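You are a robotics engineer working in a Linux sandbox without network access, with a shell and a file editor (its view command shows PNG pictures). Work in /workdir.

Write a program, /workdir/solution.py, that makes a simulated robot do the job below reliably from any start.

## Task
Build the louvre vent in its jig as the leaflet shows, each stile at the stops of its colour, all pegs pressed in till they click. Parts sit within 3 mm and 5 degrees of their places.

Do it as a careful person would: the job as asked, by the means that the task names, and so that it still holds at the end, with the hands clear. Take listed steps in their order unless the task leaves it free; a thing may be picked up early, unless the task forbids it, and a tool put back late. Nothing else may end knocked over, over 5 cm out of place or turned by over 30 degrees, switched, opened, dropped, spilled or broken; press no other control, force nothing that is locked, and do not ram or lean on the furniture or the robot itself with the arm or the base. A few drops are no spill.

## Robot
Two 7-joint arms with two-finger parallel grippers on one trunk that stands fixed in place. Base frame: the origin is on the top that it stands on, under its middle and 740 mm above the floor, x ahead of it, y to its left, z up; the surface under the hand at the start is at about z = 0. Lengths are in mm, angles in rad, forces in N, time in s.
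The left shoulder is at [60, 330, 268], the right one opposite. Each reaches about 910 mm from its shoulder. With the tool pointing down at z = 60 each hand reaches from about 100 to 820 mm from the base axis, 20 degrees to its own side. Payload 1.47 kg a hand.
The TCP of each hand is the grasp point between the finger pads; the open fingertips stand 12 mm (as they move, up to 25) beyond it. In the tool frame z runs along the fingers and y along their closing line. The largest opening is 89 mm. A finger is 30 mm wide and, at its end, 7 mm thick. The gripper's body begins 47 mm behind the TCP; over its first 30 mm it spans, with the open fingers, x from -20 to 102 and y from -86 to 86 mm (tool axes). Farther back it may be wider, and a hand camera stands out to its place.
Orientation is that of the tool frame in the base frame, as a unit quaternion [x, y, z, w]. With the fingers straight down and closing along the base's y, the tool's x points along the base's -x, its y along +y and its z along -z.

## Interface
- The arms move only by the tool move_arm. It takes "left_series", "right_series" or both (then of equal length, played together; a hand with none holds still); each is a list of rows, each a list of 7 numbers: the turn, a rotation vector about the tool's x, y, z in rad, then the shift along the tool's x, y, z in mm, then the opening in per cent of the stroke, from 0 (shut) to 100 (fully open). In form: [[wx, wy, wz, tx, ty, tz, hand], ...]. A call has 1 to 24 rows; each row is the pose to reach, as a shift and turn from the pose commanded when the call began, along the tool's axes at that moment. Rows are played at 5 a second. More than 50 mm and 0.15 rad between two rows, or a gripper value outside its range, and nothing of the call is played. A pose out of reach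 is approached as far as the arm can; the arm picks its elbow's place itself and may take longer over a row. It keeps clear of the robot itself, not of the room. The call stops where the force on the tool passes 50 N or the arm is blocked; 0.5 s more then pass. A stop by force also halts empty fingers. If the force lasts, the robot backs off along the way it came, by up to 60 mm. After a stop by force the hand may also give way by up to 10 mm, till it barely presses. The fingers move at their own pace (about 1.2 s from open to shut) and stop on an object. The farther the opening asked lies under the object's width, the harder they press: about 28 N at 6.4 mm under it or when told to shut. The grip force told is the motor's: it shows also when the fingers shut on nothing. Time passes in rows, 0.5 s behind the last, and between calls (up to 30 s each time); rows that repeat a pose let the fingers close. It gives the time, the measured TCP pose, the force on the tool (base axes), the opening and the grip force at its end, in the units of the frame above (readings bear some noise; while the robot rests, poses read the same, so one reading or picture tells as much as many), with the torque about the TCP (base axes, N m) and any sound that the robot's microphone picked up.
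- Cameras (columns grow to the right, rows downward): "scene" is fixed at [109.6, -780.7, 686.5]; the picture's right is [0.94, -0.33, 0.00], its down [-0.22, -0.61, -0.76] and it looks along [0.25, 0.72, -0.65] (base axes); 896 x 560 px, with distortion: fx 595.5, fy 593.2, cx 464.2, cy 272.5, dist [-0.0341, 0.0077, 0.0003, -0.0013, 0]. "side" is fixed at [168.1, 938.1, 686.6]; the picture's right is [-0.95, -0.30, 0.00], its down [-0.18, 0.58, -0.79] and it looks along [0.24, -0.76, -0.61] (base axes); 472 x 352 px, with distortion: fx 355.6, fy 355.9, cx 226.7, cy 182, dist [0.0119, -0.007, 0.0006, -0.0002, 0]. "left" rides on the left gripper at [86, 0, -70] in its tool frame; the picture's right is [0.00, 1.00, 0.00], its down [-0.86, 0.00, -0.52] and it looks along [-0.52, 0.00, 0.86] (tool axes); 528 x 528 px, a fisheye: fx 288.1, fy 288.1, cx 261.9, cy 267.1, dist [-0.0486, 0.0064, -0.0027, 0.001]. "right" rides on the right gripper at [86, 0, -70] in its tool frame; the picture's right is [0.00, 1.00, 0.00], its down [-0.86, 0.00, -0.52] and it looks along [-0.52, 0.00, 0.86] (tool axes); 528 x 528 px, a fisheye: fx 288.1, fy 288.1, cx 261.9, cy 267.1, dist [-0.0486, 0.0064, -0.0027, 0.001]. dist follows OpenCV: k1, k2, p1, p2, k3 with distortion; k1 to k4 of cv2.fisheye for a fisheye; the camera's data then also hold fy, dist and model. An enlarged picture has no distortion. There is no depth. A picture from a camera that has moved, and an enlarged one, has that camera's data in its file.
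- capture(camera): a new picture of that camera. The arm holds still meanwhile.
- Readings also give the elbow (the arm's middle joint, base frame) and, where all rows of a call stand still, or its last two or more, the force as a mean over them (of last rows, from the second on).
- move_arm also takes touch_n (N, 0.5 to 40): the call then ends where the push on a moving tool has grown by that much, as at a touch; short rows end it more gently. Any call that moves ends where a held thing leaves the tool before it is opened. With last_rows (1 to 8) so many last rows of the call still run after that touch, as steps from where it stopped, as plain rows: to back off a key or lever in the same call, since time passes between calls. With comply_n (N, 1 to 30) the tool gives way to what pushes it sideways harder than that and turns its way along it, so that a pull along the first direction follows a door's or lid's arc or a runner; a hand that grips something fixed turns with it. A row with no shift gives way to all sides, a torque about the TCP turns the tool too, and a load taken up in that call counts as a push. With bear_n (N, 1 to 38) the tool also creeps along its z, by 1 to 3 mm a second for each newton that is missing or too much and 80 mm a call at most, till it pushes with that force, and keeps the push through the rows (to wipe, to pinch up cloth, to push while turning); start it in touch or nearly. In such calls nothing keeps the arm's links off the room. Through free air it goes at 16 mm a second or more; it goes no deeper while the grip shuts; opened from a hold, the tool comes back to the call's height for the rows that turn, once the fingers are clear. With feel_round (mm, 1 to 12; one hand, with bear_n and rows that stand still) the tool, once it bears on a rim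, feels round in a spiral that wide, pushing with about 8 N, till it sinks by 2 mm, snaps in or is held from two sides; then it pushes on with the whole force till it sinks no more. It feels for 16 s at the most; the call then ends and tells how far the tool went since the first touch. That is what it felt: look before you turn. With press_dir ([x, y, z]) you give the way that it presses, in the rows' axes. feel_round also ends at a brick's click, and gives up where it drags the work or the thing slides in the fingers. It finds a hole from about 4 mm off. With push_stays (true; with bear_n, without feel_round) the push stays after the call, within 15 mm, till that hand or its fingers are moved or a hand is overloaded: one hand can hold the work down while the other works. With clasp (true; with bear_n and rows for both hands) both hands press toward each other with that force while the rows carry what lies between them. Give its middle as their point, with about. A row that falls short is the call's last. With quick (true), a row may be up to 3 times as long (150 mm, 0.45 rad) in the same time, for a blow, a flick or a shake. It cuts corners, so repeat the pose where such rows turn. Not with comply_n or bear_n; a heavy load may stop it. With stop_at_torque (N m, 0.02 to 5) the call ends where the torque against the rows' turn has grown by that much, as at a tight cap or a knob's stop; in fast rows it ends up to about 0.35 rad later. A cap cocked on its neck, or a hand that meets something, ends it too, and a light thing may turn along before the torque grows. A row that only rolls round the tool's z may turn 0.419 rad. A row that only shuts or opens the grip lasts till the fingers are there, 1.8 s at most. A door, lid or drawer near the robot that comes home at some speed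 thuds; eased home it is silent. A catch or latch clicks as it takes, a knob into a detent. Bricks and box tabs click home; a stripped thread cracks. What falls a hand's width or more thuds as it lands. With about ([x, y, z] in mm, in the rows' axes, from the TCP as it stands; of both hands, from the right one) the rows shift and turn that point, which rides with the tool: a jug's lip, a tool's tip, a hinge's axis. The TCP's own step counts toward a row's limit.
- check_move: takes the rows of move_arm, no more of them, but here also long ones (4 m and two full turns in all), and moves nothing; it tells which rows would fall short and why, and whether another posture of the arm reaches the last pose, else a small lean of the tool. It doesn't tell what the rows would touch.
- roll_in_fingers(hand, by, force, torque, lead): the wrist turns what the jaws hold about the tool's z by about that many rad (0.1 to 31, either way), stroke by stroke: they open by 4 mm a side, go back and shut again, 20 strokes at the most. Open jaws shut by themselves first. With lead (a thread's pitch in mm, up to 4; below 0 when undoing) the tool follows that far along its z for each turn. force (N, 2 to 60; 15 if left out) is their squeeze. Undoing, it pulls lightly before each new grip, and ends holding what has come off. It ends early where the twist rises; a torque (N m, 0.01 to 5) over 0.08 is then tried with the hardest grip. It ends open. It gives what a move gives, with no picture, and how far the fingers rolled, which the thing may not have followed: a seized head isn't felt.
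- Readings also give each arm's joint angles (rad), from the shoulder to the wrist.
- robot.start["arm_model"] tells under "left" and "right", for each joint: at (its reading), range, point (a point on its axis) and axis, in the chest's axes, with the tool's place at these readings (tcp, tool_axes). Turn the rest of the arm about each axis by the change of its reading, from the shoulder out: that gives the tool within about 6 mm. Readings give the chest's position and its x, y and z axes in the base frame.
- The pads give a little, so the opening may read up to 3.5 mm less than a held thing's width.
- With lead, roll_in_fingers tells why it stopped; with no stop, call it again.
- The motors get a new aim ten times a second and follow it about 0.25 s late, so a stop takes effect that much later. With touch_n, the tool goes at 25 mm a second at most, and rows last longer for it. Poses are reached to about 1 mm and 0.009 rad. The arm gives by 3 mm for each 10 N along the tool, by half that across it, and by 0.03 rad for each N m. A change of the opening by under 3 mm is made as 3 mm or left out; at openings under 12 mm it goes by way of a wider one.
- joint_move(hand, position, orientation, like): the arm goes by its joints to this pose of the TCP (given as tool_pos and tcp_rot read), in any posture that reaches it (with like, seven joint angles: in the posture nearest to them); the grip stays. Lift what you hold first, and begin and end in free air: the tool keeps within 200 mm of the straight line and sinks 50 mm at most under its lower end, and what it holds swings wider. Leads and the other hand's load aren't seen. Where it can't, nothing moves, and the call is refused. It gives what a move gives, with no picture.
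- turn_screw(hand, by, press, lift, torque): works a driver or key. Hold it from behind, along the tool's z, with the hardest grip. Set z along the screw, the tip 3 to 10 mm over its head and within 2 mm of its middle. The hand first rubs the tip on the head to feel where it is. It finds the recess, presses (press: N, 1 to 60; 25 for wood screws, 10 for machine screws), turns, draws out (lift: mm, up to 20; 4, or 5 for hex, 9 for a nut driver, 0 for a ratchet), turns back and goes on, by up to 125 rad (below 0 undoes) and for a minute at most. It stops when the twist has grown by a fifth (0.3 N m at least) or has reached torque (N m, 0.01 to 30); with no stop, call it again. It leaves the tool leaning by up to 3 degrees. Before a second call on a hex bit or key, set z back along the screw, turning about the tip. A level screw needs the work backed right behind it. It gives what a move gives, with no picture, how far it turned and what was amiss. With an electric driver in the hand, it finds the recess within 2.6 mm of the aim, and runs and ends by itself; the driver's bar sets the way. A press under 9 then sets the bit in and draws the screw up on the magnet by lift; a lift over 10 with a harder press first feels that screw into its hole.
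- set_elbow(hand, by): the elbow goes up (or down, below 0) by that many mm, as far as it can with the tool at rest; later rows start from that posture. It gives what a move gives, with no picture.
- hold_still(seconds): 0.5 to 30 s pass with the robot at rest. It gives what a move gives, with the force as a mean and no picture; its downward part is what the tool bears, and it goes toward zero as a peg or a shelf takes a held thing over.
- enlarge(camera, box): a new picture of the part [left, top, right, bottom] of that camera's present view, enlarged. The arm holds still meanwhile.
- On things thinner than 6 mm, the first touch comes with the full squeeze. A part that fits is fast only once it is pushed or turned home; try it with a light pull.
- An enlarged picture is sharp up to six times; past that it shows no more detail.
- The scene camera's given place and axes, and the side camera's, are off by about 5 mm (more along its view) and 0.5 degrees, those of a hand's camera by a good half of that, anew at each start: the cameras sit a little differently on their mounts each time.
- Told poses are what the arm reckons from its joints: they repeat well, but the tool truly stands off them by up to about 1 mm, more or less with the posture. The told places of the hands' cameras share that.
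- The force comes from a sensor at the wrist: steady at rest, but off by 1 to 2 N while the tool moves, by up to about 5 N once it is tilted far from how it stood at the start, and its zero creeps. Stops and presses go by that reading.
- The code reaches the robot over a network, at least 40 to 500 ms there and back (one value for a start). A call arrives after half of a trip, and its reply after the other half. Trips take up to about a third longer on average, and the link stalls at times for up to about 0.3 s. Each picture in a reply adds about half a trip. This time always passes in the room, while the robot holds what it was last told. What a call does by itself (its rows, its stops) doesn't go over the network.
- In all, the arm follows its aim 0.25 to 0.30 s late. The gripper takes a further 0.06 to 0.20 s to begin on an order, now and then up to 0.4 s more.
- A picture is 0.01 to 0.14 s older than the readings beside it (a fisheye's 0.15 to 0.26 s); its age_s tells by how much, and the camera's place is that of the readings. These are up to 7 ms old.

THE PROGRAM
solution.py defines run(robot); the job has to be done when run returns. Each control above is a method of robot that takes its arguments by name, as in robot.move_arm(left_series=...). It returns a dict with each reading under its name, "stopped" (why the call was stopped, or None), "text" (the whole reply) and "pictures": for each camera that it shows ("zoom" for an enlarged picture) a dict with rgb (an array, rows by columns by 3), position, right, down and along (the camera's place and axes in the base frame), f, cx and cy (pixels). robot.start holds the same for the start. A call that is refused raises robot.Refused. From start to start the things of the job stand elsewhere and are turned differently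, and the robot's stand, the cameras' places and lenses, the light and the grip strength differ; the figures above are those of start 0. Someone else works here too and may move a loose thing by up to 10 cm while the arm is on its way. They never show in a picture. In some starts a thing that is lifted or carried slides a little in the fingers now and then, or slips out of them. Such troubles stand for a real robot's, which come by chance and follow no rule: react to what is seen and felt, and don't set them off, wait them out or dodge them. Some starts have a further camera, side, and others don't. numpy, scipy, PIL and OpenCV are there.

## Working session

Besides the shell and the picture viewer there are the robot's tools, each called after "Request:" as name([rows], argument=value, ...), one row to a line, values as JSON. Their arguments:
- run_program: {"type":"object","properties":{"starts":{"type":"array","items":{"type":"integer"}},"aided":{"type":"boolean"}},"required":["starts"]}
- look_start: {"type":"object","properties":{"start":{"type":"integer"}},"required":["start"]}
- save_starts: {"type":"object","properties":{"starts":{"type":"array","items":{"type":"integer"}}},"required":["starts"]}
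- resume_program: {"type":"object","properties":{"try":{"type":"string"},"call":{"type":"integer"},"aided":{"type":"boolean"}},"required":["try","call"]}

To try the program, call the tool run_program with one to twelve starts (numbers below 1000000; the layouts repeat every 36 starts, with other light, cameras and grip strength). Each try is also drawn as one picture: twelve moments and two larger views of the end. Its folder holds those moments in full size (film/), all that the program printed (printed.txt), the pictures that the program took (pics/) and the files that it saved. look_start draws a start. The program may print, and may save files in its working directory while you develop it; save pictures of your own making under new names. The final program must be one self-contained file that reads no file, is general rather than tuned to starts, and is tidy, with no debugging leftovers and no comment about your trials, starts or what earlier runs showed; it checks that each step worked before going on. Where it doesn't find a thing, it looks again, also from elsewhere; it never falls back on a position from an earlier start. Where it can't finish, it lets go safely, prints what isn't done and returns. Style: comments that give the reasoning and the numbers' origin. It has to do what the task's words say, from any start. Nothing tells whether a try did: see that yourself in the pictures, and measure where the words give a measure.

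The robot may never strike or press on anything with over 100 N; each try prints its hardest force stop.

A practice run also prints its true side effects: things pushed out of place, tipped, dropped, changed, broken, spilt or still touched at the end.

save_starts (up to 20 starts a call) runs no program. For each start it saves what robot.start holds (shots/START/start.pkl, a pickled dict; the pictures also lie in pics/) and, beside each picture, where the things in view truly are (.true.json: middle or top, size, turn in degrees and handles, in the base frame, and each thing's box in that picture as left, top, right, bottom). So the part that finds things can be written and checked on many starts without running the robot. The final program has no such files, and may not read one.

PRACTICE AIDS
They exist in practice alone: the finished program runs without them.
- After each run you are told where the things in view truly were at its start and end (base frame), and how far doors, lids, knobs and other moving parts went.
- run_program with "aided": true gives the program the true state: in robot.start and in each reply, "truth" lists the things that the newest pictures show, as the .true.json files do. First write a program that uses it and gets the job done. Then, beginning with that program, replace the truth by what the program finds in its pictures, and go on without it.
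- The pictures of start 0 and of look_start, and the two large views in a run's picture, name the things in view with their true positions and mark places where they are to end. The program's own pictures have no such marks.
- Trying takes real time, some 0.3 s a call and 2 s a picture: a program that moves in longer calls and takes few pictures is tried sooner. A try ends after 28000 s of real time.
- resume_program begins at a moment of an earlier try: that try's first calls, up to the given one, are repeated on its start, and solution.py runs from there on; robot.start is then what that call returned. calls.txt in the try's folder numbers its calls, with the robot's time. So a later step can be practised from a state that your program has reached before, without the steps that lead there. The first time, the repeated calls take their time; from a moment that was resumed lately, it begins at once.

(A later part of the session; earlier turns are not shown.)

```bash
cd /workdir; ls; wc -l src/*; cat build.py; cat dev/wrap.py
```

```text
build.py
dev
mont.py
pics
runs
shots
solution.py
src
src_016
start0
stats.py
   92 src/a_head.py
  326 src/b0_shape.py
  159 src/c_vision.py
  130 src/d_find.py
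  167 src/e_arm.py
  430 src/f_bench.py
  562 src/g_steps.py
 1866 total
import sys,glob,base64,zlib,re
# build.py [last=N] [state=path] | final
a=dict(x.split('=') if '=' in x else (x,1) for x in sys.argv[1:])
src=''.join(open(f).read() for f in sorted(glob.glob('/workdir/src/*.py')))
if 'final' in a:
    src=re.sub(r'^ *(note|show)\(.*\n','',src,flags=re.M)
else:
    st=base64.b64encode(zlib.compress(open(glob.glob(a['state'])[0],'rb').read())).decode() if 'state' in a else ''
    if st: print(glob.glob(a['state']))
    src+=f"\nSTATE={st!r}\nLAST={a.get('last',99)}\nSKIP={[s for s in a.get('skip','').split(',') if s]}\n"+open('/workdir/dev/wrap.py').read()
compile(src,'solution.py','exec')
open('/workdir/solution.py','w').write(src)

# ======== development wrapper ========
import pickle, base64, time, traceback, zlib
np.set_printoptions(precision=2, suppress=True, linewidth=220)
DEV = dict(n=0, shown=0)
def fmt(a):
    if isinstance(a, (float, np.floating)): return f"{a:.2f}"
    if isinstance(a, np.ndarray) and a.shape == (6,): return f"<{np.degrees(a[:3]).round(1)} {a[3:].round(1)}>"
    return str(a).replace("\n", " / ")
NOTES = open("notes.txt", "w")
import builtins
def note(*args): builtins.print(f"[{DEV['n']}]", *map(fmt, args), file=NOTES, flush=True)
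def print(*args, file=None, **kw):
    if file: return builtins.print(*args, file=file, **kw)
    note("!!", *args); builtins.print(f"[{DEV['n']}]", *args)
def show(view, things, tag):
    s = 2 if view.rgb.shape[0] < 600 else 1
    im = cv2.resize(view.rgb.astype(np.uint8), None, fx=s, fy=s, interpolation=cv2.INTER_CUBIC)
    for k, t in enumerate(things):
        _, px, *_ = drawn_edges(view, t.shape, t.place, things[0].solids(0.5) if k else ())
        for u in px: cv2.circle(im, tuple(np.round(((u + 0.5) * s - 0.5) * 16).astype(int)), 14, (0, 255, 0) if k == 0 else (0, 200, 255), -1, cv2.LINE_AA, 4)
    DEV['shown'] += 1
    if DEV.get('truth') and tag != 'found':
        o = DEV['job'].active.origin; m = apply(o, things[0].middle)
        c = [t for t in DEV['truth'] if things[0].shape.name.split()[-1] in t['name'] and 'centre' in t]
        if c:
            t = min(c, key=lambda t: np.linalg.norm(t['centre'] - m)); np.linalg.norm(t['centre'] - m) < 25 and note("      true-est", tag, ((t['centre'] - m) @ o[:3, :3]).round(1))
    cv2.imwrite(f"o{DEV['n']:04d}_{tag}{DEV['shown'] if tag == 'found' else ''}.jpg", im[..., ::-1])
class Logged:
    def __init__(self, robot):
        self.r, self.start, self.Refused = robot, robot.start, robot.Refused
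        self.log = open("log.txt", "w")
    def __getattr__(self, name):
        def call(**kw):
            DEV['n'] += 1
            t = time.time()
            try: r = getattr(self.r, name)(**kw)
            except self.Refused as e:
                print(DEV['n'], name, "REFUSED", e, file=self.log, flush=True); note("REFUSED", name, e); raise
            side = next((k[:-7] for k in kw if k.endswith("_series")), kw.get("hand"))
            out = [DEV['n'], name, side, {k: (len(v) if k.endswith("_series") else v) for k, v in kw.items()}, f"{time.time() - t:.1f}s"]
            if side and side + "_tool_pos" in r:
                out += [r['clock']] + [np.array(r[f"{side}_{k}"]) for k in ("tool_pos", "force", "finger_gap", "joint angles")] + [r['stopped']]
                extra = {k: v for k, v in r.items() if k not in self.start and k != 'truth' and 'joints allow' not in k}
                if extra: out.append(extra)
            elif name == "check_move": out.append(r['text'][:200])
            if r.get('truth'): DEV['truth'] = r['truth']
            print(*out, file=self.log, flush=True)
            return r
        return call
SHAPES = {s.name: s for s in globals().copy().values() if isinstance(s, Shape)}
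def dump(job, k):
    st = dict(k=k, n=DEV['n'], active=job.active and job.active.side, things=[(t.shape.name, {a: b for a, b in vars(t).items() if a not in ('shape', 'views')}) for t in job.things],
              arms=[{a: b for a, b in vars(arm).items() if a not in ('robot', 'first_view', 'load')} for arm in job.both], back=job.back, working=[a.side for a in job.arms],
              first=[{a: b for a, b in job.both[0].robot.start['pictures'][s].items() if a != 'rgb'} for s in ('right', 'left')],
              start={a: b for a, b in job.both[0].robot.start.items() if a not in ('pictures', 'text', 'truth')})
    pickle.dump(st, open(f"state{k:02d}_{DEV['n']}.pkl", "wb"))
def run(robot):
    robot = Logged(robot); first = 0
    if STATE:
        st = pickle.loads(zlib.decompress(base64.b64decode(STATE)))
        robot.start = dict(st['start'], text='', pictures={s: dict(p, rgb=np.zeros((528, 528, 3), np.uint8) + 60) for s, p in zip(('right', 'left'), st['first'])})
    job = DEV['job'] = Job(robot)
    if STATE:
        first, DEV['n'] = st['k'], st['n']
        job.back, job.arms = st['back'], [a for a in job.both if a.side in st['working']]
        for arm, d in zip(job.both, st['arms']):
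            vars(arm).update(d)
            if arm.side == st['active']: job.active = arm
        for name, d in st['things']:
            t = Thing(SHAPES[name], None); vars(t).update(d); job.things.append(t)
    t0 = time.time()
    try:
        for k, (name, step) in enumerate(job.steps()):
            if k < first or any(s in name for s in SKIP): continue
            dump(job, k)
            if k >= LAST: break
            note("=====", k, name, f"{time.time() - t0:.0f}s")
            (job.attempt(name, step) if hasattr(job, 'attempt') else step())
        else:
            dump(job, k + 1); note("===== ALL DONE")
    except Exception:
        print(traceback.format_exc()[-500:])
    if hasattr(job, 'finish') and LAST > 50: job.finish()
    print("end", k, name, f"{time.time() - t0:.0f}s", f"cpu {time.process_time():.0f}s")
```

```bash
cd /workdir; cat src/g_steps.py
```

```text
# ---------------------------------------------------------------------------------------------
# Grips: the tool's pose in a thing's frame. The fingers always close along the thing's y.
# ---------------------------------------------------------------------------------------------

Grip = namedtuple("Grip", "tool width opening cost")
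SLAT_ASIDE = 50.0       # a slat's end is as pale as lit wood, so it is looked at this far out, over the bench
SHALLOW = 37.5          # a slat held by its width is let go this short, or a finger would meet the next slat


def fingers_at(point, yaw, lean, width):
    """The tool that closes square to yaw, leans toward yaw, and has its fingertips' lowest edge
    level with the point. Both ways round: with the camera behind and in front."""
    ends = shift(*point) @ turn(EZ, yaw) @ shift(z=15 * abs(np.sin(lean))) @ turn(EY, lean)
    return [ends @ flip @ DOWN @ shift(z=-fingertip(width)) for flip in (np.eye(4), HALF_TURN)]


def bar_grips(thing):
    """From above and across a long part: by its middle, or off it and leaning where room is short."""
    shape, top, back = thing.shape, np.eye(4), 0
    # Its width between the pads, the fingertips' level in it, the play round it when they open,
    # and how far from its middle it can be held.
    width, level, play, furthest = {RED_STILE: (32, 18, 14, 60), BLUE_STILE: (32, 18, 14, 60), RAIL: (30, 27, 14, 45),
                                    BEAD: (32, 1.8, 14, 75), SLAT: (8, 2, 8.5, 40)}[shape]
    if on_side(thing.place):
        top = pose(shape.middle) @ turn(EX, -np.sign(thing.place[2, 1]) * np.pi / 2)
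        width, level, play = (44, -2.4, 12) if shape is SLAT else (40, width / 2 - 9, 14)
    elif shape is SLAT:
        back = 12       # so that the camera looks along its top edge, not at its end face
    grips = []
    for along, lean, spare in itertools.product(np.linspace(-furthest, furthest, 5), (0, -0.25, 0.25), (play, 5)):
        cost = abs(along) / 30 + abs(lean) * 8 + 3 * (spare < play)
        grips += [Grip(top @ tool @ shift(-back), width, width + spare, cost)
                  for tool in fingers_at((along, 0, level), 0, lean, width)]
    return grips


def standing_grips(peg):
    """From above, by the top of a peg that stands in a hole."""
    level = peg.shape.length - 11
    return [Grip(tool, peg.shape.width, peg.shape.width + 10, abs(lean) * 8)
            for yaw, lean in itertools.product(np.arange(6) * np.pi / 6, (0, -0.25, 0.25))
            for tool in fingers_at((0, 0, level), yaw, lean, peg.shape.width)]


def lying_grips(peg):
    """Across a lying peg and leaning toward its top, so that a leaning hand can stand it up.
    The fingertips' edge crosses its axis 13.5 mm from its top; the rest is free to go in."""
    point, axis = apply(peg.place, (peg.shape.length - 13.5) * EZ), peg.place[:3, 2]
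    yaw, level, width = np.arctan2(axis[1], axis[0]), peg.shape.lowest(peg.place) + 1.5, peg.shape.width
    grips = []
    for lean, spare in itertools.product((0.85, 0.72, 0.6), (10, 5)):
        # The fingertips' lowest corner is at level, and the crossing that far up along their edge.
        up = min((point[2] - level) / np.sin(lean), 30)
        middle = flat(*point[:2], level, yaw) @ shift((up - 15) * np.cos(lean))
        tool = fingers_at(middle[:3, 3], yaw, lean, width)[0]
        grips.append(Grip(inv(peg.place) @ tool, width, width + spare, (0.85 - lean) * 4 + (spare < 10)))
    return grips


def fitting_grips(thing):
    """The grips with which a part can go into its seat."""
    if isinstance(thing.shape, Peg):
        return standing_grips(thing) if thing.standing else lying_grips(thing)
    return [] if on_side(thing.place) and thing.shape is not SLAT else bar_grips(thing)


def carrying_grips(thing):
    """All the grips with which a part can at least be moved.

    A lying peg may touch a wall. Then the very edges of the pads have to do: across its thick
    end, across its shaft alone, or on its two ends.
    """
    if not isinstance(thing.shape, Peg):
        return bar_grips(thing)
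    if thing.standing:
        return []
    peg, axis, level = thing.shape, thing.place[:3, 2], thing.shape.lowest(thing.place) + 1.2
    holds = [(peg.length - 7 + along, 0, 0, peg.width, abs(along) / 8) for along in (0, -12, 12)]
    holds += [(along, 0, 0, 2 * peg.profile[1, 1], 2) for along in (8, 0)]
    holds += [(peg.length / 2, aside, np.pi / 2, peg.length, 2.5 + abs(aside) / 8) for aside in (0, -9, 9)]
    grips = []
    for (along, aside, across, width, cost), lean, (askew, spare, extra) in itertools.product(
            holds, (0, -0.3, 0.3, -0.55, 0.55), ((0, 10, 0), (0, 5, 1), (0.45, 11, 5), (-0.45, 11, 5))):
        if askew and across:
            continue        # pads that come askew turn a peg by its sides, but squeeze it out by its ends
        yaw = np.arctan2(axis[1], axis[0]) + across + askew
        point = apply(flat(*apply(thing.place, along * EZ)[:2], level, yaw), aside * EX)
        tools = [inv(thing.place) @ tool for tool in fingers_at(point, yaw, lean, width)]
        if distances(apply(inv(tools[0]), peg.skin), hand_boxes(width + spare)).min() > 1:
            grips += [Grip(tool, width, width + spare, cost + extra + abs(lean) * 4) for tool in tools]
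    return grips


def pressing_grips(peg):
    """The shut fingertips on a peg's top."""
    return [Grip(tool @ shift(z=15 * abs(np.tan(lean))), 0, 0, abs(lean) * 16)
            for yaw, lean in itertools.product(np.arange(6) * np.pi / 6, (0, -0.2, 0.2))
            for tool in fingers_at((0, 0, peg.shape.length), yaw, lean, 0)]


def squared(measured, planned):
    """The grip once the pads have shut: they centre a thing and turn it parallel to themselves."""
    closing = planned[:3, 1]
    position = measured[:3, 3] + closing * (closing @ (planned[:3, 3] - measured[:3, 3]))
    return pose(position) @ turn(np.cross(measured[:3, 1], closing)) @ pose(rotation=measured[:3, :3])


def turns_of(shape, seat):
    """All the poses in which a part fills its seat."""
    count = 12 if isinstance(shape, Peg) else 2 if shape.symmetric else 1
    poses = [seat @ turn(EZ, 2 * np.pi * k / count) for k in range(count)]
    return poses + [place @ turn(EY, np.pi) for place in poses if shape is SLAT]


def tipped(shape, place, taken):
    """The pose in which to let go of a thing, so that it comes to rest at place.

    The hand stays on the face that was up when the thing was taken. If that face has to end at
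    the side, the thing is stood on its far lower edge, just past its balance, and topples.
    """
    face = place[:3, 1] * np.sign(taken[2, 1]) if on_side(taken) else place[:3, 2] * np.sign(taken[2, 2])
    if isinstance(shape, Peg) or face[2] > 0.5:
        return place
    corners = apply(place, shape.body(1e4))
    pivot = corners[np.argmin(corners @ (face + EZ))]
    # A rail balances at 0.6 rad, a stile at 0.7, a slat at 1.4.
    return pose(pivot) @ turn(np.cross(face, EZ), 0.8 if shape is SLAT else 0.52) @ pose(-pivot) @ place


class Job(Bench):
    def __init__(self, robot):
        super().__init__(robot)
        self.lost = []              # things that went missing, each with the poses it may be in
        self.seat = np.eye(4)       # where the part of the present step is to go
        self.choice = None          # the arm and the grip that were last planned,
        self.failed = Counter()     # and how often each such choice has failed in the present step

    # ----- Taking

    def awkward(self, arm, tool, gap, thing):
        strain = arm.strain(tool)
        room = self.room(tool, gap, thing) if strain < np.inf else 0
        return strain + max(0, 5 - room) if room > 0.5 else np.inf

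    def seat_for(self, arm, thing, grip, width, seats):
        """Of the seats, the one that this arm serves best with this grip; None if there is none."""
        costs = [self.awkward(arm, seat @ grip, width + 6, thing) for seat in seats]
        for k in np.argsort(costs)[:3]:
            tool = seats[k] @ grip
            hover = shift(z=15) @ tool @ shift(SLAT_ASIDE * (thing.shape is SLAT), 0, -70)
            if costs[k] < np.inf and arm.reaches([hover, shift(z=-6) @ tool]):
                return seats[k]
        return None

    def plan(self, thing, grips, seats):
        """An arm, a grip with which it can take the thing, and one of the seats that it can
        then bring it to. None if there are none."""
        options = []
        for arm, (k, grip) in itertools.product(self.arms, enumerate(grips)):
            failures = 3 * self.failed[arm, k] + sum(n for (other, _), n in self.failed.items() if other is arm)
            cost = grip.cost + failures + (arm is not self.active)
            bound = cost + arm.strain(thing.place @ grip.tool) + min(arm.strain(seat @ grip.tool) for seat in seats)
            options.append((bound, len(options), cost, arm, k))
        # Room is slow to reckon, so it is added only for options that could still be the best.
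        checked = []
        for bound, order, cost, arm, k in sorted(options) + [(np.inf, 0, 0, None, 0)]:
            while checked and min(checked)[0] <= bound:
                checked.sort()
                self.choice = best_arm, best = checked.pop(0)[2:]
                self.use(best_arm)
                tool = thing.place @ grips[best].tool
                if best_arm.reaches([tool @ shift(z=-70), tool]):
                    seat = self.seat_for(best_arm, thing, grips[best].tool, grips[best].width, seats)
                    if seat is not None:
                        return best_arm, grips[best], seat
            if bound == np.inf:
                return None
            cost += self.awkward(arm, thing.place @ grips[k].tool, grips[k].opening, thing)
            if cost < np.inf:
                cost += min(self.awkward(arm, seat @ grips[k].tool, grips[k].width + 6, thing) for seat in seats)
            if cost < np.inf:
                checked.append((cost, order, arm, k))

    def lose(self, thing, *hints):
        """Forget where a thing is. It will be looked for before the next part is taken."""
        rises = (-14, -4) if isinstance(thing.shape, Peg) else range(0, 41, 8) if thing.shape is SLAT else (0, 8)
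        self.things.remove(thing)
        self.lost.append((thing, [*hints, *(self.seat @ shift(z=rise) for rise in rises)]))

    def grasp(self, thing, arm, grip):
        """Look at the thing from 70 mm before it, feel the way down, look again and grip."""
        note("take", to_six(grip.tool), grip[1:])
        name = thing.shape.name
        self.travel(arm, thing.place @ grip.tool @ shift(z=-70), grip.opening)
        if not self.confirm(arm, thing, 1.5 if thing.shape is BUTTON_PEG else 4.0, widely=True):
            self.lose(thing)
            raise Gone(f"the {name} is not where it was seen")
        tool = thing.place @ grip.tool
        arm.move(tool @ shift(z=-45), tool, tool, touch_n=6)
        if apart(arm.tool, tool) > 2.5 or not self.confirm(arm, thing, 1.0):
            arm.move(tool @ shift(z=-70))
            self.lose(thing, thing.place)
            raise Trouble(f"the {name} did not come between the fingers")
        arm.set_gap(0)
        if not grip.width - 4.5 < arm.gap < grip.width + 2:
            arm.set_gap(grip.opening)
            arm.move(tool @ shift(z=-70))
            self.lose(thing, thing.place)
            raise Trouble(f"the {name} was not gripped")
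        arm.load, arm.width, arm.taken_from, thing.views = thing, arm.gap, thing.place, []
        arm.grip = squared(inv(thing.place) @ arm.tool, grip.tool)

    def take(self, thing, arm, grip):
        self.grasp(thing, arm, grip)
        in_slot = thing.shape is SLAT and not on_side(thing.place)
        arm.move(pose((50 * thing.place[:3, 2]) if in_slot else 35 * EZ) @ arm.aimed, stride=12)

    def fetch(self, shape, seat):
        """Take a loose part. Returns the arm, and the seat turned as suits that arm."""
        self.seat = seat
        while self.lost:
            self.find_again(*self.lost.pop())
        for height in (300, 220):
            if not self.all(shape, False):
                self.survey([shape], (0, 0), height, 16)
        loose = sorted(self.all(shape, False), key=lambda thing: (not thing.views, apart(thing.place, seat)))
        if not loose:
            raise Stuck(f"no {shape.name} was found")
        for thing in loose:
            if shape is SLAT and thing.place[2, 2] < 0:     # it is the same upside down
                thing.place = thing.place @ turn(EY, np.pi)
            shallow = shape is SLAT and on_side(thing.place)
            seats = turns_of(shape, seat @ shift(z=SHALLOW * shallow))
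            for moved in (False, True):
                choice = self.plan(thing, fitting_grips(thing), seats)
                if choice:
                    self.take(thing, *choice[:2])
                    return choice[0], choice[2]
                if moved or not self.move_clear(thing):
                    break
        raise Trouble(f"no hand can bring the {shape.name} to its place")

    # ----- Laying things aside

    def free_places(self, thing, taken):
        """Places on the bare bench where the thing can lie, and from which it can go to its seat."""
        shape = thing.shape
        rest = pose(rotation=taken[:3, :3]) if isinstance(shape, Peg) else np.eye(4)
        if shape is SLAT:
            rest = turn(EX, np.pi / 2 if taken[2, 1] > 0 else -np.pi / 2)
        rest = shift(*-apply(rest, shape.middle)[:2], -shape.lowest(rest)) @ rest
        grips = [grip for grip in fitting_grips(Thing(shape, rest)) if grip.cost == 0]
        others = [one for other in self.things if other is not thing for one in other.solids()]
        spots = np.array(list(itertools.product(range(-160, 121, 40), range(-440, 441, 40), [10])), float)
        clear = np.minimum(distances(spots, others) - min(shape.radius, 60), 60) - np.linalg.norm(spots, axis=1) / 20
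        places = [flat(*spot[:2], 0, yaw) @ rest for spot in spots[np.argsort(-clear)[:20]] for yaw in np.arange(8) * np.pi / 4]
        seats, good = turns_of(shape, self.seat), []
        for place in sorted(places, key=lambda place: apart(place, thing.place)):
            cost, _, grip = min((arm.strain(place @ grip.tool) + min(arm.strain(seat @ grip.tool) for seat in seats), k, grip)
                                for k, (arm, grip) in enumerate(itertools.product(self.arms, grips)))
            if (cost < 6 and distances(apply(place, shape.body(10)), others).min() > 20
                    and self.room(place @ grip.tool, grip.opening, thing) > 12):
                good.append(place)
            if len(good) > 15:
                break
        return good

    def let_go(self, arm):
        thing = arm.load
        thing.place = arm.tool @ inv(arm.grip)
        arm.load = None
        arm.set_gap(arm.width + 7)
        arm.move(arm.aimed @ shift(z=-25), stride=12)

    def lay_down(self, arm, place, hover=35):
< truncated lines 277-287 >
...t needs. False if that fails too."""
        grips = carrying_grips(thing)
        places = self.free_places(thing, thing.place) if grips else []
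        releases = [tipped(thing.shape, place, thing.place) for place in places]
        choice = places and self.plan(thing, grips, releases)
        if choice:
            arm, grip, release = choice
            self.take(thing, arm, grip)
            self.lay_down(arm, next(place for place, other in zip(places, releases) if other is release))
            if thing not in self.things:
                raise Gone(f"the {thing.shape.name} had to be turned upright")
        return bool(choice)

    def unload(self):
        """Get the hands empty after a trouble."""
        for arm in self.both:
            thing = arm.load
            if thing and arm.gap < arm.width - 3:
                thing.place, arm.load = arm.tool @ inv(arm.grip), None
                self.lose(thing, arm.taken_from)
                arm.move(arm.aimed @ shift(z=-40), stride=12)
            elif thing and isinstance(thing.shape, Peg) and arm.taken_from[2, 2] > 0.9:
                self.lay_down(arm, arm.taken_from)      # back into its hole: on the bench it would roll
            elif thing:
                arm.move(shift(z=50) @ arm.aimed)
                places = self.free_places(thing, arm.taken_from)
                releases = [tipped(thing.shape, place, arm.taken_from) for place in places]
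                release = self.seat_for(arm, thing, arm.grip, arm.width, releases)
                if release is None:
                    raise Stuck(f"there is no room to lay the {thing.shape.name} down")
                self.lay_down(arm, next(place for place, other in zip(places, releases) if other is release), 60)

    # ----- Putting

    def vent(self):
        """The jig and all that is built into it so far, as one shape."""
        vent = Shape("vent")
        for thing in self.things:
            if thing.fixed and thing.shape not in (POST, LEAFLET, RACK):
                vent.add(apply(thing.place, thing.shape.points), thing.shape.tangents @ thing.place[:3, :3].T)
                vent.boxes += thing.solids()
        return vent

    def sight(self, view, others):
        """Where the vent appears in this view. The arm's own errors change with its posture."""
        seen, share = fit([view], self.vent(), np.eye(4), [0.003, 0.003, 0.004, 1.2, 1.2, 1.2], 2.5, others)
        note("sight", share, to_six(seen))
        return seen

    def hold_over(self, arm, hover, holder=None):
        """Hold the load at hover, and see how it sits in the fingers and where the vent is."""
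        thing = arm.load
        self.travel(arm, hover @ arm.grip @ shift(SLAT_ASIDE * (thing.shape is SLAT)))
        thing.place = arm.tool @ inv(arm.grip)
        view = self.look_at(arm, thing)
        # Between the pads a thing can slide, and swivel about their closing line. Of a slat that
        # is seen edge-on, a swivel cannot be told from a slide.
        swivel = 0 if thing.shape is SLAT and arm.width < 20 else 0.06
        spread = in_axes_of(inv(arm.grip), (0.01, swivel, 0.003), (3, 0.7, 2))
        slips = [shift(x, 0, z) for x, z in ((0, 0), (5, 0), (-5, 0), (0, 4), (0, -4), (0, 8), (10, 0), (-10, 0))]
        slips += [turn(EY, angle) for angle in (0.1, -0.1, 0.2, -0.2) if swivel]
        place, share = best_fit([view], thing.shape, [arm.tool @ slip @ inv(arm.grip) for slip in slips], spread, 3.0, enough=0.7)
        note("held", share, to_six(inv(thing.place) @ place))
        if share < (0.4 if isinstance(thing.shape, Peg) else 0.5):
            show(view, [thing], "held")
            raise Trouble(f"the {thing.shape.name} is not in the fingers as it was")
        thing.place, arm.grip = place, inv(place) @ arm.tool
        seen = self.sight(view, thing.solids(0.5))
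        if holder:
            place, share = fit([view], holder.shape, seen @ holder.place, [0.001, 0.001, 0.005, 1, 1, 0.2], 1.5,
                               thing.solids(0.5) + [(seen @ m, h) for m, h in self.solids(holder, thing)])
            note("holder", share, to_six(inv(seen @ holder.place) @ place))
            seen = place @ inv(holder.place)
        show(view, [thing, Thing(self.vent(), seen)], "held")
        return seen

    def inspect(self, arm, thing, seat):
        """Measure a part that was let go, against the vent. Returns how far it is off its seat."""
        self.travel(arm, arm.aimed @ shift(z=-35), FULL_GAP)
        view, shape = arm.look(), thing.shape
        seen = self.sight(view, thing.solids(0.5))
        spread = [0.02, 0 if shape is SLAT else 0.02, 0.02, 2, 2, 2]
        place, share = fit([view], shape, seen @ seat, spread, 3.0)
        show(view, [Thing(shape, place), Thing(self.vent(), seen)], "inspect")
        thing.place = inv(seen) @ place
        off = np.linalg.norm(apply(thing.place, shape.body(1e4)) - apply(seat, shape.body(1e4)), axis=1).max()
        note("inspect", shape.name, share, to_six(inv(seat) @ thing.place), off)
        return off if share > 0.55 else np.inf

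    def lay_in(self, shape, seat, hover, *legs):
        """Bring a long part into its seat. hover is the pose in which it is looked at, and legs are
        its poses as it goes in, in the seat's frame; each leg is a move that ends at a touch."""
        arm, goal = self.fetch(shape, seat)
        thing, rise = arm.load, (inv(seat) @ goal)[2, 3]
        spin = inv(seat @ shift(z=rise)) @ goal
        if rise > 1:
            legs = [*legs[:-1], [shift(z=rise)]]
        # A slat that catches at one end swivels in the fingers, and has to be gripped anew.
        for _ in range(1 if shape is SLAT and rise < 1 else 3):
            into = self.hold_over(arm, seat @ hover @ spin) @ seat
            held = spin @ arm.grip
            arm.move(into @ hover @ held, into @ legs[0][0] @ held)
            all(arm.move(*[into @ step @ held for step in leg], stride=4, touch_n=14) for leg in legs)
            short = (inv(into) @ arm.tool @ inv(held))[2, 3] - rise
            note("in", to_six(inv(into) @ arm.tool @ inv(held)), arm.force)
            if short < 6.5:     # it is then past all chamfers, and drops the rest of the way
                break
            arm.move(into @ shift(z=hover[2, 3]) @ held, stride=8)
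        else:
            raise Trouble(f"the {shape.name} does not go into its seat")
        self.let_go(arm)
        if self.inspect(arm, thing, seat @ spin) > 3.2:
            self.lose(thing)
            raise Gone(f"the {shape.name} is not fully in its seat")
        thing.fixed = True

    def put_stile(self, shape, side):
        """The stops' chamfers lead it in."""
        self.lay_in(shape, flat(STILE_X * side, 0, PLATE, -np.pi / 2), shift(z=22), [shift(z=14), shift(z=-2.5)])

    def put_slat(self, k):
        """A slat has 1 mm of play each way, no more than the arm's own errors.

        So it goes in tipped: one end into its groove's mouth, along to that groove's floor, then
        the other end. A groove's lower wall reaches 9 mm further out than its upper one. The slat
        is laid against the lower wall there, and so passes under the upper wall's sharp lip.
        """
        ends = [apply(stile.place, (k * GROOVE_PITCH + GROOVE_MOUTH, 0, 40)) for stile in self.all(RED_STILE) + self.all(BLUE_STILE)]
        mouth = pose((ends[0] + ends[1]) / 2) @ turn(EZ, np.arctan2(*(ends[1] - ends[0])[1::-1]))
        seat = mouth @ turn(EX, np.pi / 4) @ shift(z=22 - GROOVE_LENGTH)
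        entry = [(-1.5, 2, 61, 0.05), (-1.5, 2, 52, 0.05), (-1.5, 2, 52, 0.05), (1.5, 2, 52, 0.05), (1.5, 2, 52, 0.05),
                 (1.5, 2, 48.5, 0), (1.5, 2, 48.5, 0)]
        lean = [(0.8, -1.5, 48.5, 0)] * 3 + [(0.5, -1.5, 41, 0)]
        slide = [(0, -0.3, 33, 0), (0, 0, -3, 0)]
        self.lay_in(SLAT, seat, shift(-1.5, 2, 68), *[[shift(x, y, z) @ turn(EY, tip) for x, y, z, tip in leg]
                                                      for leg in (entry, lean, slide)])

    def put_rail(self, side):
        """Tipped, so that one shoulder drops between the stiles and then guides the other."""
        out = 1.5 * side
        way = [shift(x, y * out, z) @ turn(EY, tip) for x, y, z, tip in (
            (-4, 1, 40, 0.08), (-4, 1, 32, 0.08), (-4, 1, 21, 0.08), (2, 1, 21, 0.08), (2, 1, 16, 0.02),
            (1, 0.5, 10, 0), (0, 0, 4, 0), (0, 0, -2.5, 0))]
        self.lay_in(RAIL, shift(0, RAIL_Y * side, PLATE), way[0], way[1:])

    def put_bead(self, stile):
        self.lay_in(BEAD, stile.place @ shift(z=40), shift(z=10), [shift(z=5), shift(z=-1.5)])

    def put_peg(self, shape, holder, mouth):
        """Stand a peg in its hole, as deep as the fingers let it go."""
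        arm, turned = self.fetch(shape, holder.place @ mouth @ shift(z=-10))
        peg, clicks = arm.load, arm.clicks
        mouth = inv(holder.place) @ turned @ shift(z=10)
        for feel in (False, True, True):
            hole = self.hold_over(arm, holder.place @ mouth @ shift(z=8), holder) @ holder.place @ mouth
            depth = min(apply(arm.grip, finger_corners(arm.gap))[:, 2].min() - 1.5, PEG_DEPTH[shape] - 11)
            arm.move(hole @ shift(z=3) @ arm.grip)
            arm.move(hole @ shift(z=-depth) @ arm.grip, stride=3, touch_n=5)
            note("in", depth, to_six(inv(hole) @ arm.tool @ inv(arm.grip)), arm.force)
            if feel and (inv(hole) @ arm.tool @ inv(arm.grip))[2, 3] > 2 - min(depth, 24):
                arm.move(*[arm.aimed] * 3, bear_n=8, feel_round=3, press_dir=(-arm.aimed[2, :3]).tolist())
                note("felt", to_six(inv(hole) @ arm.tool @ inv(arm.grip)), arm.force)
                arm.move(arm.tool)
            if (inv(hole) @ arm.tool @ inv(arm.grip))[2, 3] < 3 - min(depth, 25):
                break
            arm.move(shift(z=8 + depth) @ arm.tool, stride=8)
        else:
            raise Trouble(f"the {shape.name} does not go into its hole")
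        self.let_go(arm)
        peg.place = holder.place @ mouth @ shift(z=-depth)
        peg.fixed, peg.clicked = True, arm.clicks > clicks
        show(self.look_at(arm, peg), [peg], "freed")

    def ease_in(self, peg):
        """Take a peg whose tip stands beside the lower hole, and feel round for that hole."""
        choice = self.plan(peg, standing_grips(peg), [peg.place])
        if choice is None:
            raise Trouble(f"no hand can grip the {peg.shape.name}")
        arm, grip, _ = choice
        self.grasp(peg, arm, grip)
        start, clicks = arm.tool, arm.clicks
        arm.move(*[arm.aimed] * 3, bear_n=12, feel_round=3)
        note("eased", to_six(inv(start) @ arm.tool), arm.force, arm.clicks - clicks)
        self.let_go(arm)
        peg.clicked = arm.clicks > clicks

    def press_peg(self, shape, holder, mouth):
        """Press a peg with the shut fingertips until it clicks."""
        seat = holder.place @ mouth @ shift(z=-PEG_DEPTH[shape])
        self.seat = holder.place @ mouth @ shift(z=-10)
        if not any(apart(peg.place, seat) < 30 for peg in self.all(shape, True)):
            self.put_peg(shape, holder, mouth)
        peg = min(self.all(shape, True), key=lambda peg: apart(peg.place, seat))
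        if self.failed:
            self.ease_in(peg)
        if peg.clicked:
            return
        choice = self.plan(peg, pressing_grips(peg), [seat])
        if choice is None:
            raise Trouble(f"no hand can press the {shape.name}")
        arm, grip, _ = choice
        home = shift(z=seat[2, 3] - peg.place[2, 3]) @ peg.place @ grip.tool
        clicks = arm.clicks
        self.travel(arm, shift(z=26) @ home, 0)
        arm.move(shift(z=-3) @ home, stride=5, touch_n=3)
        note("touch", to_six(inv(home) @ arm.tool), arm.force)
        for force in (22, 38):
            if arm.stopped or force > 22:
                arm.move(*[arm.aimed] * 10, bear_n=force, comply_n=1)
                note("press", to_six(inv(home) @ arm.tool), arm.force, arm.clicks - clicks)
            proud = arm.tool[2, 3] - home[2, 3]
            if arm.clicks > clicks or not -2 < proud < 16:
                break
        arm.move(shift(z=28) @ home)
        peg.place, peg.clicked = shift(z=max(proud, 0) + seat[2, 3] - peg.place[2, 3]) @ peg.place, arm.clicks > clicks
        if proud < -2 and not peg.clicked:
            self.lose(peg)
            raise Gone(f"the {shape.name} is not in its hole")
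        if not peg.clicked:
            raise Trouble(f"the {shape.name} did not click")

    # ----- The job

    def attempt(self, name, step):
        """Try a step until it works. What has failed is shunned in the next try."""
        self.failed.clear()
        fresh = True
        for _ in range(8):
            try:
                self.unload()
                if not fresh:
                    for arm in self.arms:
                        self.use(arm)
                        self.park(arm)
                        arm.unwind()
                fresh = True
                return step()
            except Gone as trouble:
                print(f"{name}: {trouble}")
            except (Trouble, self.both[0].robot.Refused) as trouble:
                print(f"{name}: {trouble}")
                self.failed[self.choice or (None, 0)] += 1
                fresh = self.failed.total() % 2
        raise Stuck("it failed eight times")

    def prepare(self):
        self.find_jig()
        self.arms = [arm for arm in self.both[::-1] if self.calibrate(arm)]
        if not self.arms:
            raise Trouble("no hand gets round the jig to measure it")
        self.find_leaflet()
        self.survey([RED_STILE, BLUE_STILE, RAIL], (0, -300), 380, 6)
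        self.survey([SLAT, BLOCK, BEAD], (-40, 330), 360, 6)
        slats = self.all(SLAT)
        self.things.append(Thing(RACK, flat(*np.mean([slat.middle[:2] for slat in slats], 0), 0, yaw_of(slats[0].place)), True))
        self.search_block()
        self.survey([BUTTON_PEG], self.all(BLOCK)[0].middle, 300, 5)

    def steps(self):
        yield "look round", self.prepare
        yield "red stile", lambda: self.put_stile(RED_STILE, -1)
        yield "blue stile", lambda: self.put_stile(BLUE_STILE, 1)
        for k in range(-2, 3):
            yield f"slat {k + 3}", functools.partial(self.put_slat, k)
        for side in (-1, 1):
            yield "rail", functools.partial(self.put_rail, side)
        for step, rail, x in itertools.product((self.put_peg, self.press_peg), self.all(RAIL), (-STILE_X, STILE_X)):
            yield "corner peg", functools.partial(step, CORNER_PEG, rail, shift(x, 0, 40))
        for stile in self.all(RED_STILE) + self.all(BLUE_STILE):
            yield "cover bead", functools.partial(self.put_bead, stile)
        for step, bead, x in itertools.product((self.put_peg, self.press_peg), self.all(BEAD), (-BUTTON_Y, BUTTON_Y)):
            yield "button peg", functools.partial(step, BUTTON_PEG, bead, shift(x, 0, 12))

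    def finish(self):
        for arm in self.both:
            self.park(arm)
```

```bash
cd /workdir; sed -n 274,290p src/g_steps.py; cat src/e_arm.py src/a_head.py
```

```text
        arm.move(arm.aimed @ shift(z=-25), stride=12)

    def lay_down(self, arm, place, hover=35):
        """Set the load down by touch, so that it comes to rest at place."""
        thing, release = arm.load, tipped(arm.load.shape, place, arm.taken_from)
        self.travel(arm, shift(z=hover) @ release @ arm.grip)
        arm.move(shift(z=-2) @ release @ arm.grip, stride=5, touch_n=5)
        self.let_go(arm)
        thing.place = place
        if release is not place:
            self.lose(thing)        # where it toppled to has to be seen

    def move_clear(self, thing):
        """Lay a thing somewhere better, if no hand can grip it as its seat needs. False if that fails too."""
        grips = carrying_grips(thing)
        places = self.free_places(thing, thing.place) if grips else []
        releases = [tipped(thing.shape, place, thing.place) for place in places]

# ---------------------------------------------------------------------------------------------
# One arm. It takes and gives poses in the jig's frame, once it has been told where that is.
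# ---------------------------------------------------------------------------------------------

class Arm:
    WRIST = 220.0       # the wrist lies about this far behind the TCP
    GIVE = np.array([0.15, 0.15, 0.3])      # mm for each newton, along the tool's axes

    def __init__(self, robot, side):
        self.robot, self.side = robot, side
        self.origin, self.mount = np.eye(4), np.eye(4)
        self.clicks = 0
        self.read(robot.start)
        self.aim, self.trust, self.opening = self.told, 1, self.gap
        chest = pose(robot.start["chest position"], np.array(robot.start["chest axes"]).T)
        self.told_shoulder = apply(chest, robot.start["arm_model"][side]["point"][1])
        picture = robot.start["pictures"][side]
        self.tint = bench_tint(picture["rgb"])
        self.first_view = self.view_of(picture)
        self.camera = inv(self.told) @ self.first_view.told
        self.load = self.grip = None        # the thing in the fingers, and the tool's pose in it
        self.width = 0.0                    # what the opening read when it was gripped
        self.taken_from = None

    def read(self, reply):
        def reading(name):
            return np.array(reply[f"{self.side}_{name}"], float)

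        self.told = pose(reading("tool_pos"), Rotation.from_quat(reading("tcp_rot")).as_matrix())
        self.force, self.gap, self.elbow = reading("force"), float(reading("finger_gap")), reading("elbow")
        self.stopped, self.fell_short = reply["stopped"], "out of reach" in reply["text"]
        self.clicks += any(sound in str(reply.get("heard")) for sound in ("snap", "click"))

    @property
    def tool(self):
        return inv(self.origin) @ self.told

    @property
    def aimed(self):
        return inv(self.origin) @ self.aim

    @property
    def shoulder(self):
        return apply(inv(self.origin), self.told_shoulder)

    def posture(self, tool):
        """The tool's lean, its yaw, the last joint's twist, and the wrist as seen from the shoulder.

        The last joint ends where the camera points back at the shoulder, so the yaw is counted
        on from the opposite side: a way between two such yaws never passes that end.
        """
        fingers = tool[:3, 2]
        lean = unit(np.cross(-EZ, fingers)) * np.arccos(np.clip(-fingers[2], -1, 1))
        wrist = tool[:3, 3] - self.WRIST * fingers - self.shoulder
        outward = np.arctan2(wrist[1], wrist[0]) - np.pi
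        twist = wrap(yaw_of(turn(-lean) @ tool @ DOWN) - outward)
        return lean, outward + twist, twist, wrist

    def strain(self, tool):
        """How awkward a pose is: 0 in the middle of the arm's ranges, infinite well outside."""
        _, _, twist, wrist = self.posture(tool)
        out, far = np.hypot(*wrist[:2]), np.linalg.norm(wrist)
        # check_move finds an upright tool in reach from about 190 to 710 mm off the shoulder.
        if out < 172 or far > 745 or abs(twist) > 2.9:
            return np.inf
        return (max(0, 250 - out) / 30 + max(0, 210 - out) / 10 + max(0, far - 520) / 50
                + max(0, abs(twist) - 2) * 3 + abs(twist) / 10)

    def between(self, poses, stride, swing):
        """Poses from the first to the last, by way of the others, at most stride mm and swing rad apart."""
        path = []
        for start, end in zip(poses, poses[1:]):
            (lean0, yaw0), (lean1, yaw1) = self.posture(start)[:2], self.posture(end)[:2]
            angle = np.hypot(np.linalg.norm(lean1 - lean0) * 1.3, yaw1 - yaw0)
            count = int(np.ceil(max(apart(start, end) / stride, angle / swing, 1)))
            for part in np.arange(1, count + 1) / count:
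                path.append(pose(start[:3, 3] + part * (end[:3, 3] - start[:3, 3]))
                            @ turn(lean0 + part * (lean1 - lean0))
                            @ turn(EZ, yaw0 + part * (yaw1 - yaw0)) @ DOWN)
        return path

    def rows(self, path):
        rows, last = [], np.zeros(3)
        for tool in path:
            spin, way = np.split(to_six(inv(self.aimed) @ tool), 2)
            # Past half a turn a rotation vector flips, and the arm would read that as turning back.
            last = min(spin, spin - 2 * np.pi * unit(spin), key=lambda vector: np.linalg.norm(vector - last))
            rows.append([*last.tolist(), *way.tolist(), min(100.0, self.opening / FULL_GAP * 100)])
        return {self.side + "_series": rows}

    def detour(self, start, end):
        """Half way between two poses, but 380 mm from the shoulder: clear of the arm's own foot."""
        steps = self.between([start, end], 20, 0.1)
        hub = steps[len(steps) // 2]
        out = hub[:2, 3] - self.shoulder[:2]
        return shift(*(380 * unit(out) - out)) @ hub

    def can_follow(self, poses):
        path = self.between([self.aimed, *poses], 2000, 1.2)
        try:
            return "fall short" not in self.robot.check_move(**self.rows(path))["text"]
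        except self.robot.Refused:
            return False

    def reaches(self, poses):
        """Whether the arm gets to the first pose, straight or round about, and on through the others."""
        return self.can_follow(poses) or self.can_follow([self.detour(self.aimed, poses[0]), *poses])

    def move(self, *poses, opening=None, stride=40.0, **how):
        """Go through the poses. False if a touch, a force or the end of its reach stopped the arm."""
        self.opening = self.opening if opening is None else float(opening)
        path = self.between([self.aimed, *poses], stride, 0.12)
        for first in range(0, len(path), 24):
            part = path[first:first + 24]
            self.read(self.robot.move_arm(**self.rows(part), **how))
            # Rows count from the last aim, which is not told. It is known as long as moves run
            # to their end; after a stop it is guessed from the pose and the force. Each pose
            # reached in free air then refines it: their mean evens out the joints' coarse steps.
            self.aim = self.origin @ part[-1]
            if self.stopped or "bear_n" in how:
                self.aim, self.trust = self.told @ shift(*(-self.GIVE * (self.force @ self.told[:3, :3]))), 0
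            elif self.fell_short or (apart(self.aim, self.told) > 4 and np.linalg.norm(self.force) < 6):
                self.fell_short |= apart(self.aim, self.told) > 8
                self.aim, self.trust = self.told, 0
            elif np.linalg.norm(self.force) < 3 and not how:
                self.trust = min(self.trust + 1, 6)
                self.aim = self.aim @ from_six(to_six(inv(self.aim) @ self.told) / self.trust)
            if self.load and self.gap < self.width - 3:
                raise Gone(f"the {self.load.shape.name} slipped out of the fingers")
            if self.stopped or self.fell_short:
                return False
        return True

    def set_gap(self, opening):
        self.move(self.aimed, opening=opening)

    def raise_elbow(self):
        """Turns of the tool drag the elbow aside and down, until joints come to their ends."""
        wrist = apply(self.told, (0, 0, -self.WRIST)) - self.told_shoulder
        elbow = self.elbow - self.told_shoulder
        if abs(unit(np.cross(EZ, wrist)) @ unit(elbow - unit(wrist) * (unit(wrist) @ elbow))) > 0.35:
            self.read(self.robot.set_elbow(hand=self.side, by=250))

    def unwind(self):
        """Bring the joints to the middle of their ranges, with the tool where it is, high up."""
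        _, _, twist, wrist = self.posture(self.tool)
        like = [float(np.arctan2(wrist[1], wrist[0])), 0, 0, 2.0, 0, 1.5, float(twist)]
        self.read(self.robot.joint_move(hand=self.side, position=self.told[:3, 3].tolist(), like=like,
                                        orientation=Rotation.from_matrix(self.told[:3, :3]).as_quat().tolist()))
        self.aim, self.trust = self.told, 0

    def view_of(self, picture):
        fingers = [(self.tool @ middle, half + 1.0) for middle, half in hand_boxes(self.gap)[:8]]
        return View(picture, inv(self.origin), self.mount, fingers, self.tint)

    def look(self, points=None):
        """A new picture; an enlarged one of the points, if some are given."""
        if points is None:
            return self.view_of(self.robot.capture(camera=self.side)["pictures"][self.side])
        pixels = self.first_view.project(apply(inv(self.tool @ self.camera), points))
        width = self.first_view.rgb.shape[1]
        half = np.clip(np.ptp(pixels, axis=0).max() / 2 + 15, width / 12, width / 3)
        middle = np.clip((pixels.min(0) + pixels.max(0)) / 2, half + 1, width - half - 1)
        frame = np.round(np.r_[middle - half, middle + half]).astype(int).tolist()
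        return self.view_of(self.robot.enlarge(camera=self.side, box=frame)["pictures"]["zoom"])

"""Builds the louvre vent in its jig."""
import functools
import itertools
from collections import Counter, namedtuple

import cv2
import numpy as np
from scipy import ndimage, optimize
from scipy.spatial.transform import Rotation

# ---------------------------------------------------------------------------------------------
# Poses: 4 x 4 matrices in mm, in the base frame unless said otherwise
# ---------------------------------------------------------------------------------------------

EX, EY, EZ = np.eye(3)


def pose(position=(0, 0, 0), rotation=np.eye(3)):
    matrix = np.eye(4)
    matrix[:3, :3] = rotation
    matrix[:3, 3] = position
    return matrix


def shift(x=0.0, y=0.0, z=0.0):
    return pose((x, y, z))


def turn(axis, angle=1.0):
    return pose(rotation=cv2.Rodrigues(np.asarray(axis, float) * angle)[0])


def flat(x, y, z, yaw):
    return shift(x, y, z) @ turn(EZ, yaw)


def inv(matrix):
    return np.linalg.inv(matrix)


def apply(matrix, points):
    return np.asarray(points, float) @ matrix[:3, :3].T + matrix[:3, 3]


def rotvec(matrix):
    return Rotation.from_matrix(matrix[:3, :3]).as_rotvec()


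def from_six(six):
    """The pose of a rotation vector and a shift, in the order of a row of move_arm."""
    return shift(*six[3:]) @ turn(six[:3])


def to_six(matrix):
    return np.r_[rotvec(matrix), matrix[:3, 3]]


def yaw_of(matrix):
    return np.arctan2(matrix[1, 0], matrix[0, 0])


def wrap(angle):
    return (angle + np.pi) % (2 * np.pi) - np.pi


def unit(vector):
    return vector / np.maximum(np.linalg.norm(vector, axis=-1, keepdims=True), 1e-9)


def apart(a, b):
    return np.linalg.norm(a[:3, 3] - b[:3, 3])


def angle_apart(a, b):
    return np.linalg.norm(rotvec(inv(a) @ b))


DOWN = turn(EY, np.pi)          # the tool with its fingers down and its camera toward -x
HALF_TURN = turn(EZ, np.pi)


class Trouble(Exception):
    """A step did not work."""


class Stuck(Exception):
    """There is nothing left to try."""


class Gone(Trouble):
    """A thing was moved, or it fell. That is no fault of the arm or the grip that was chosen."""
```

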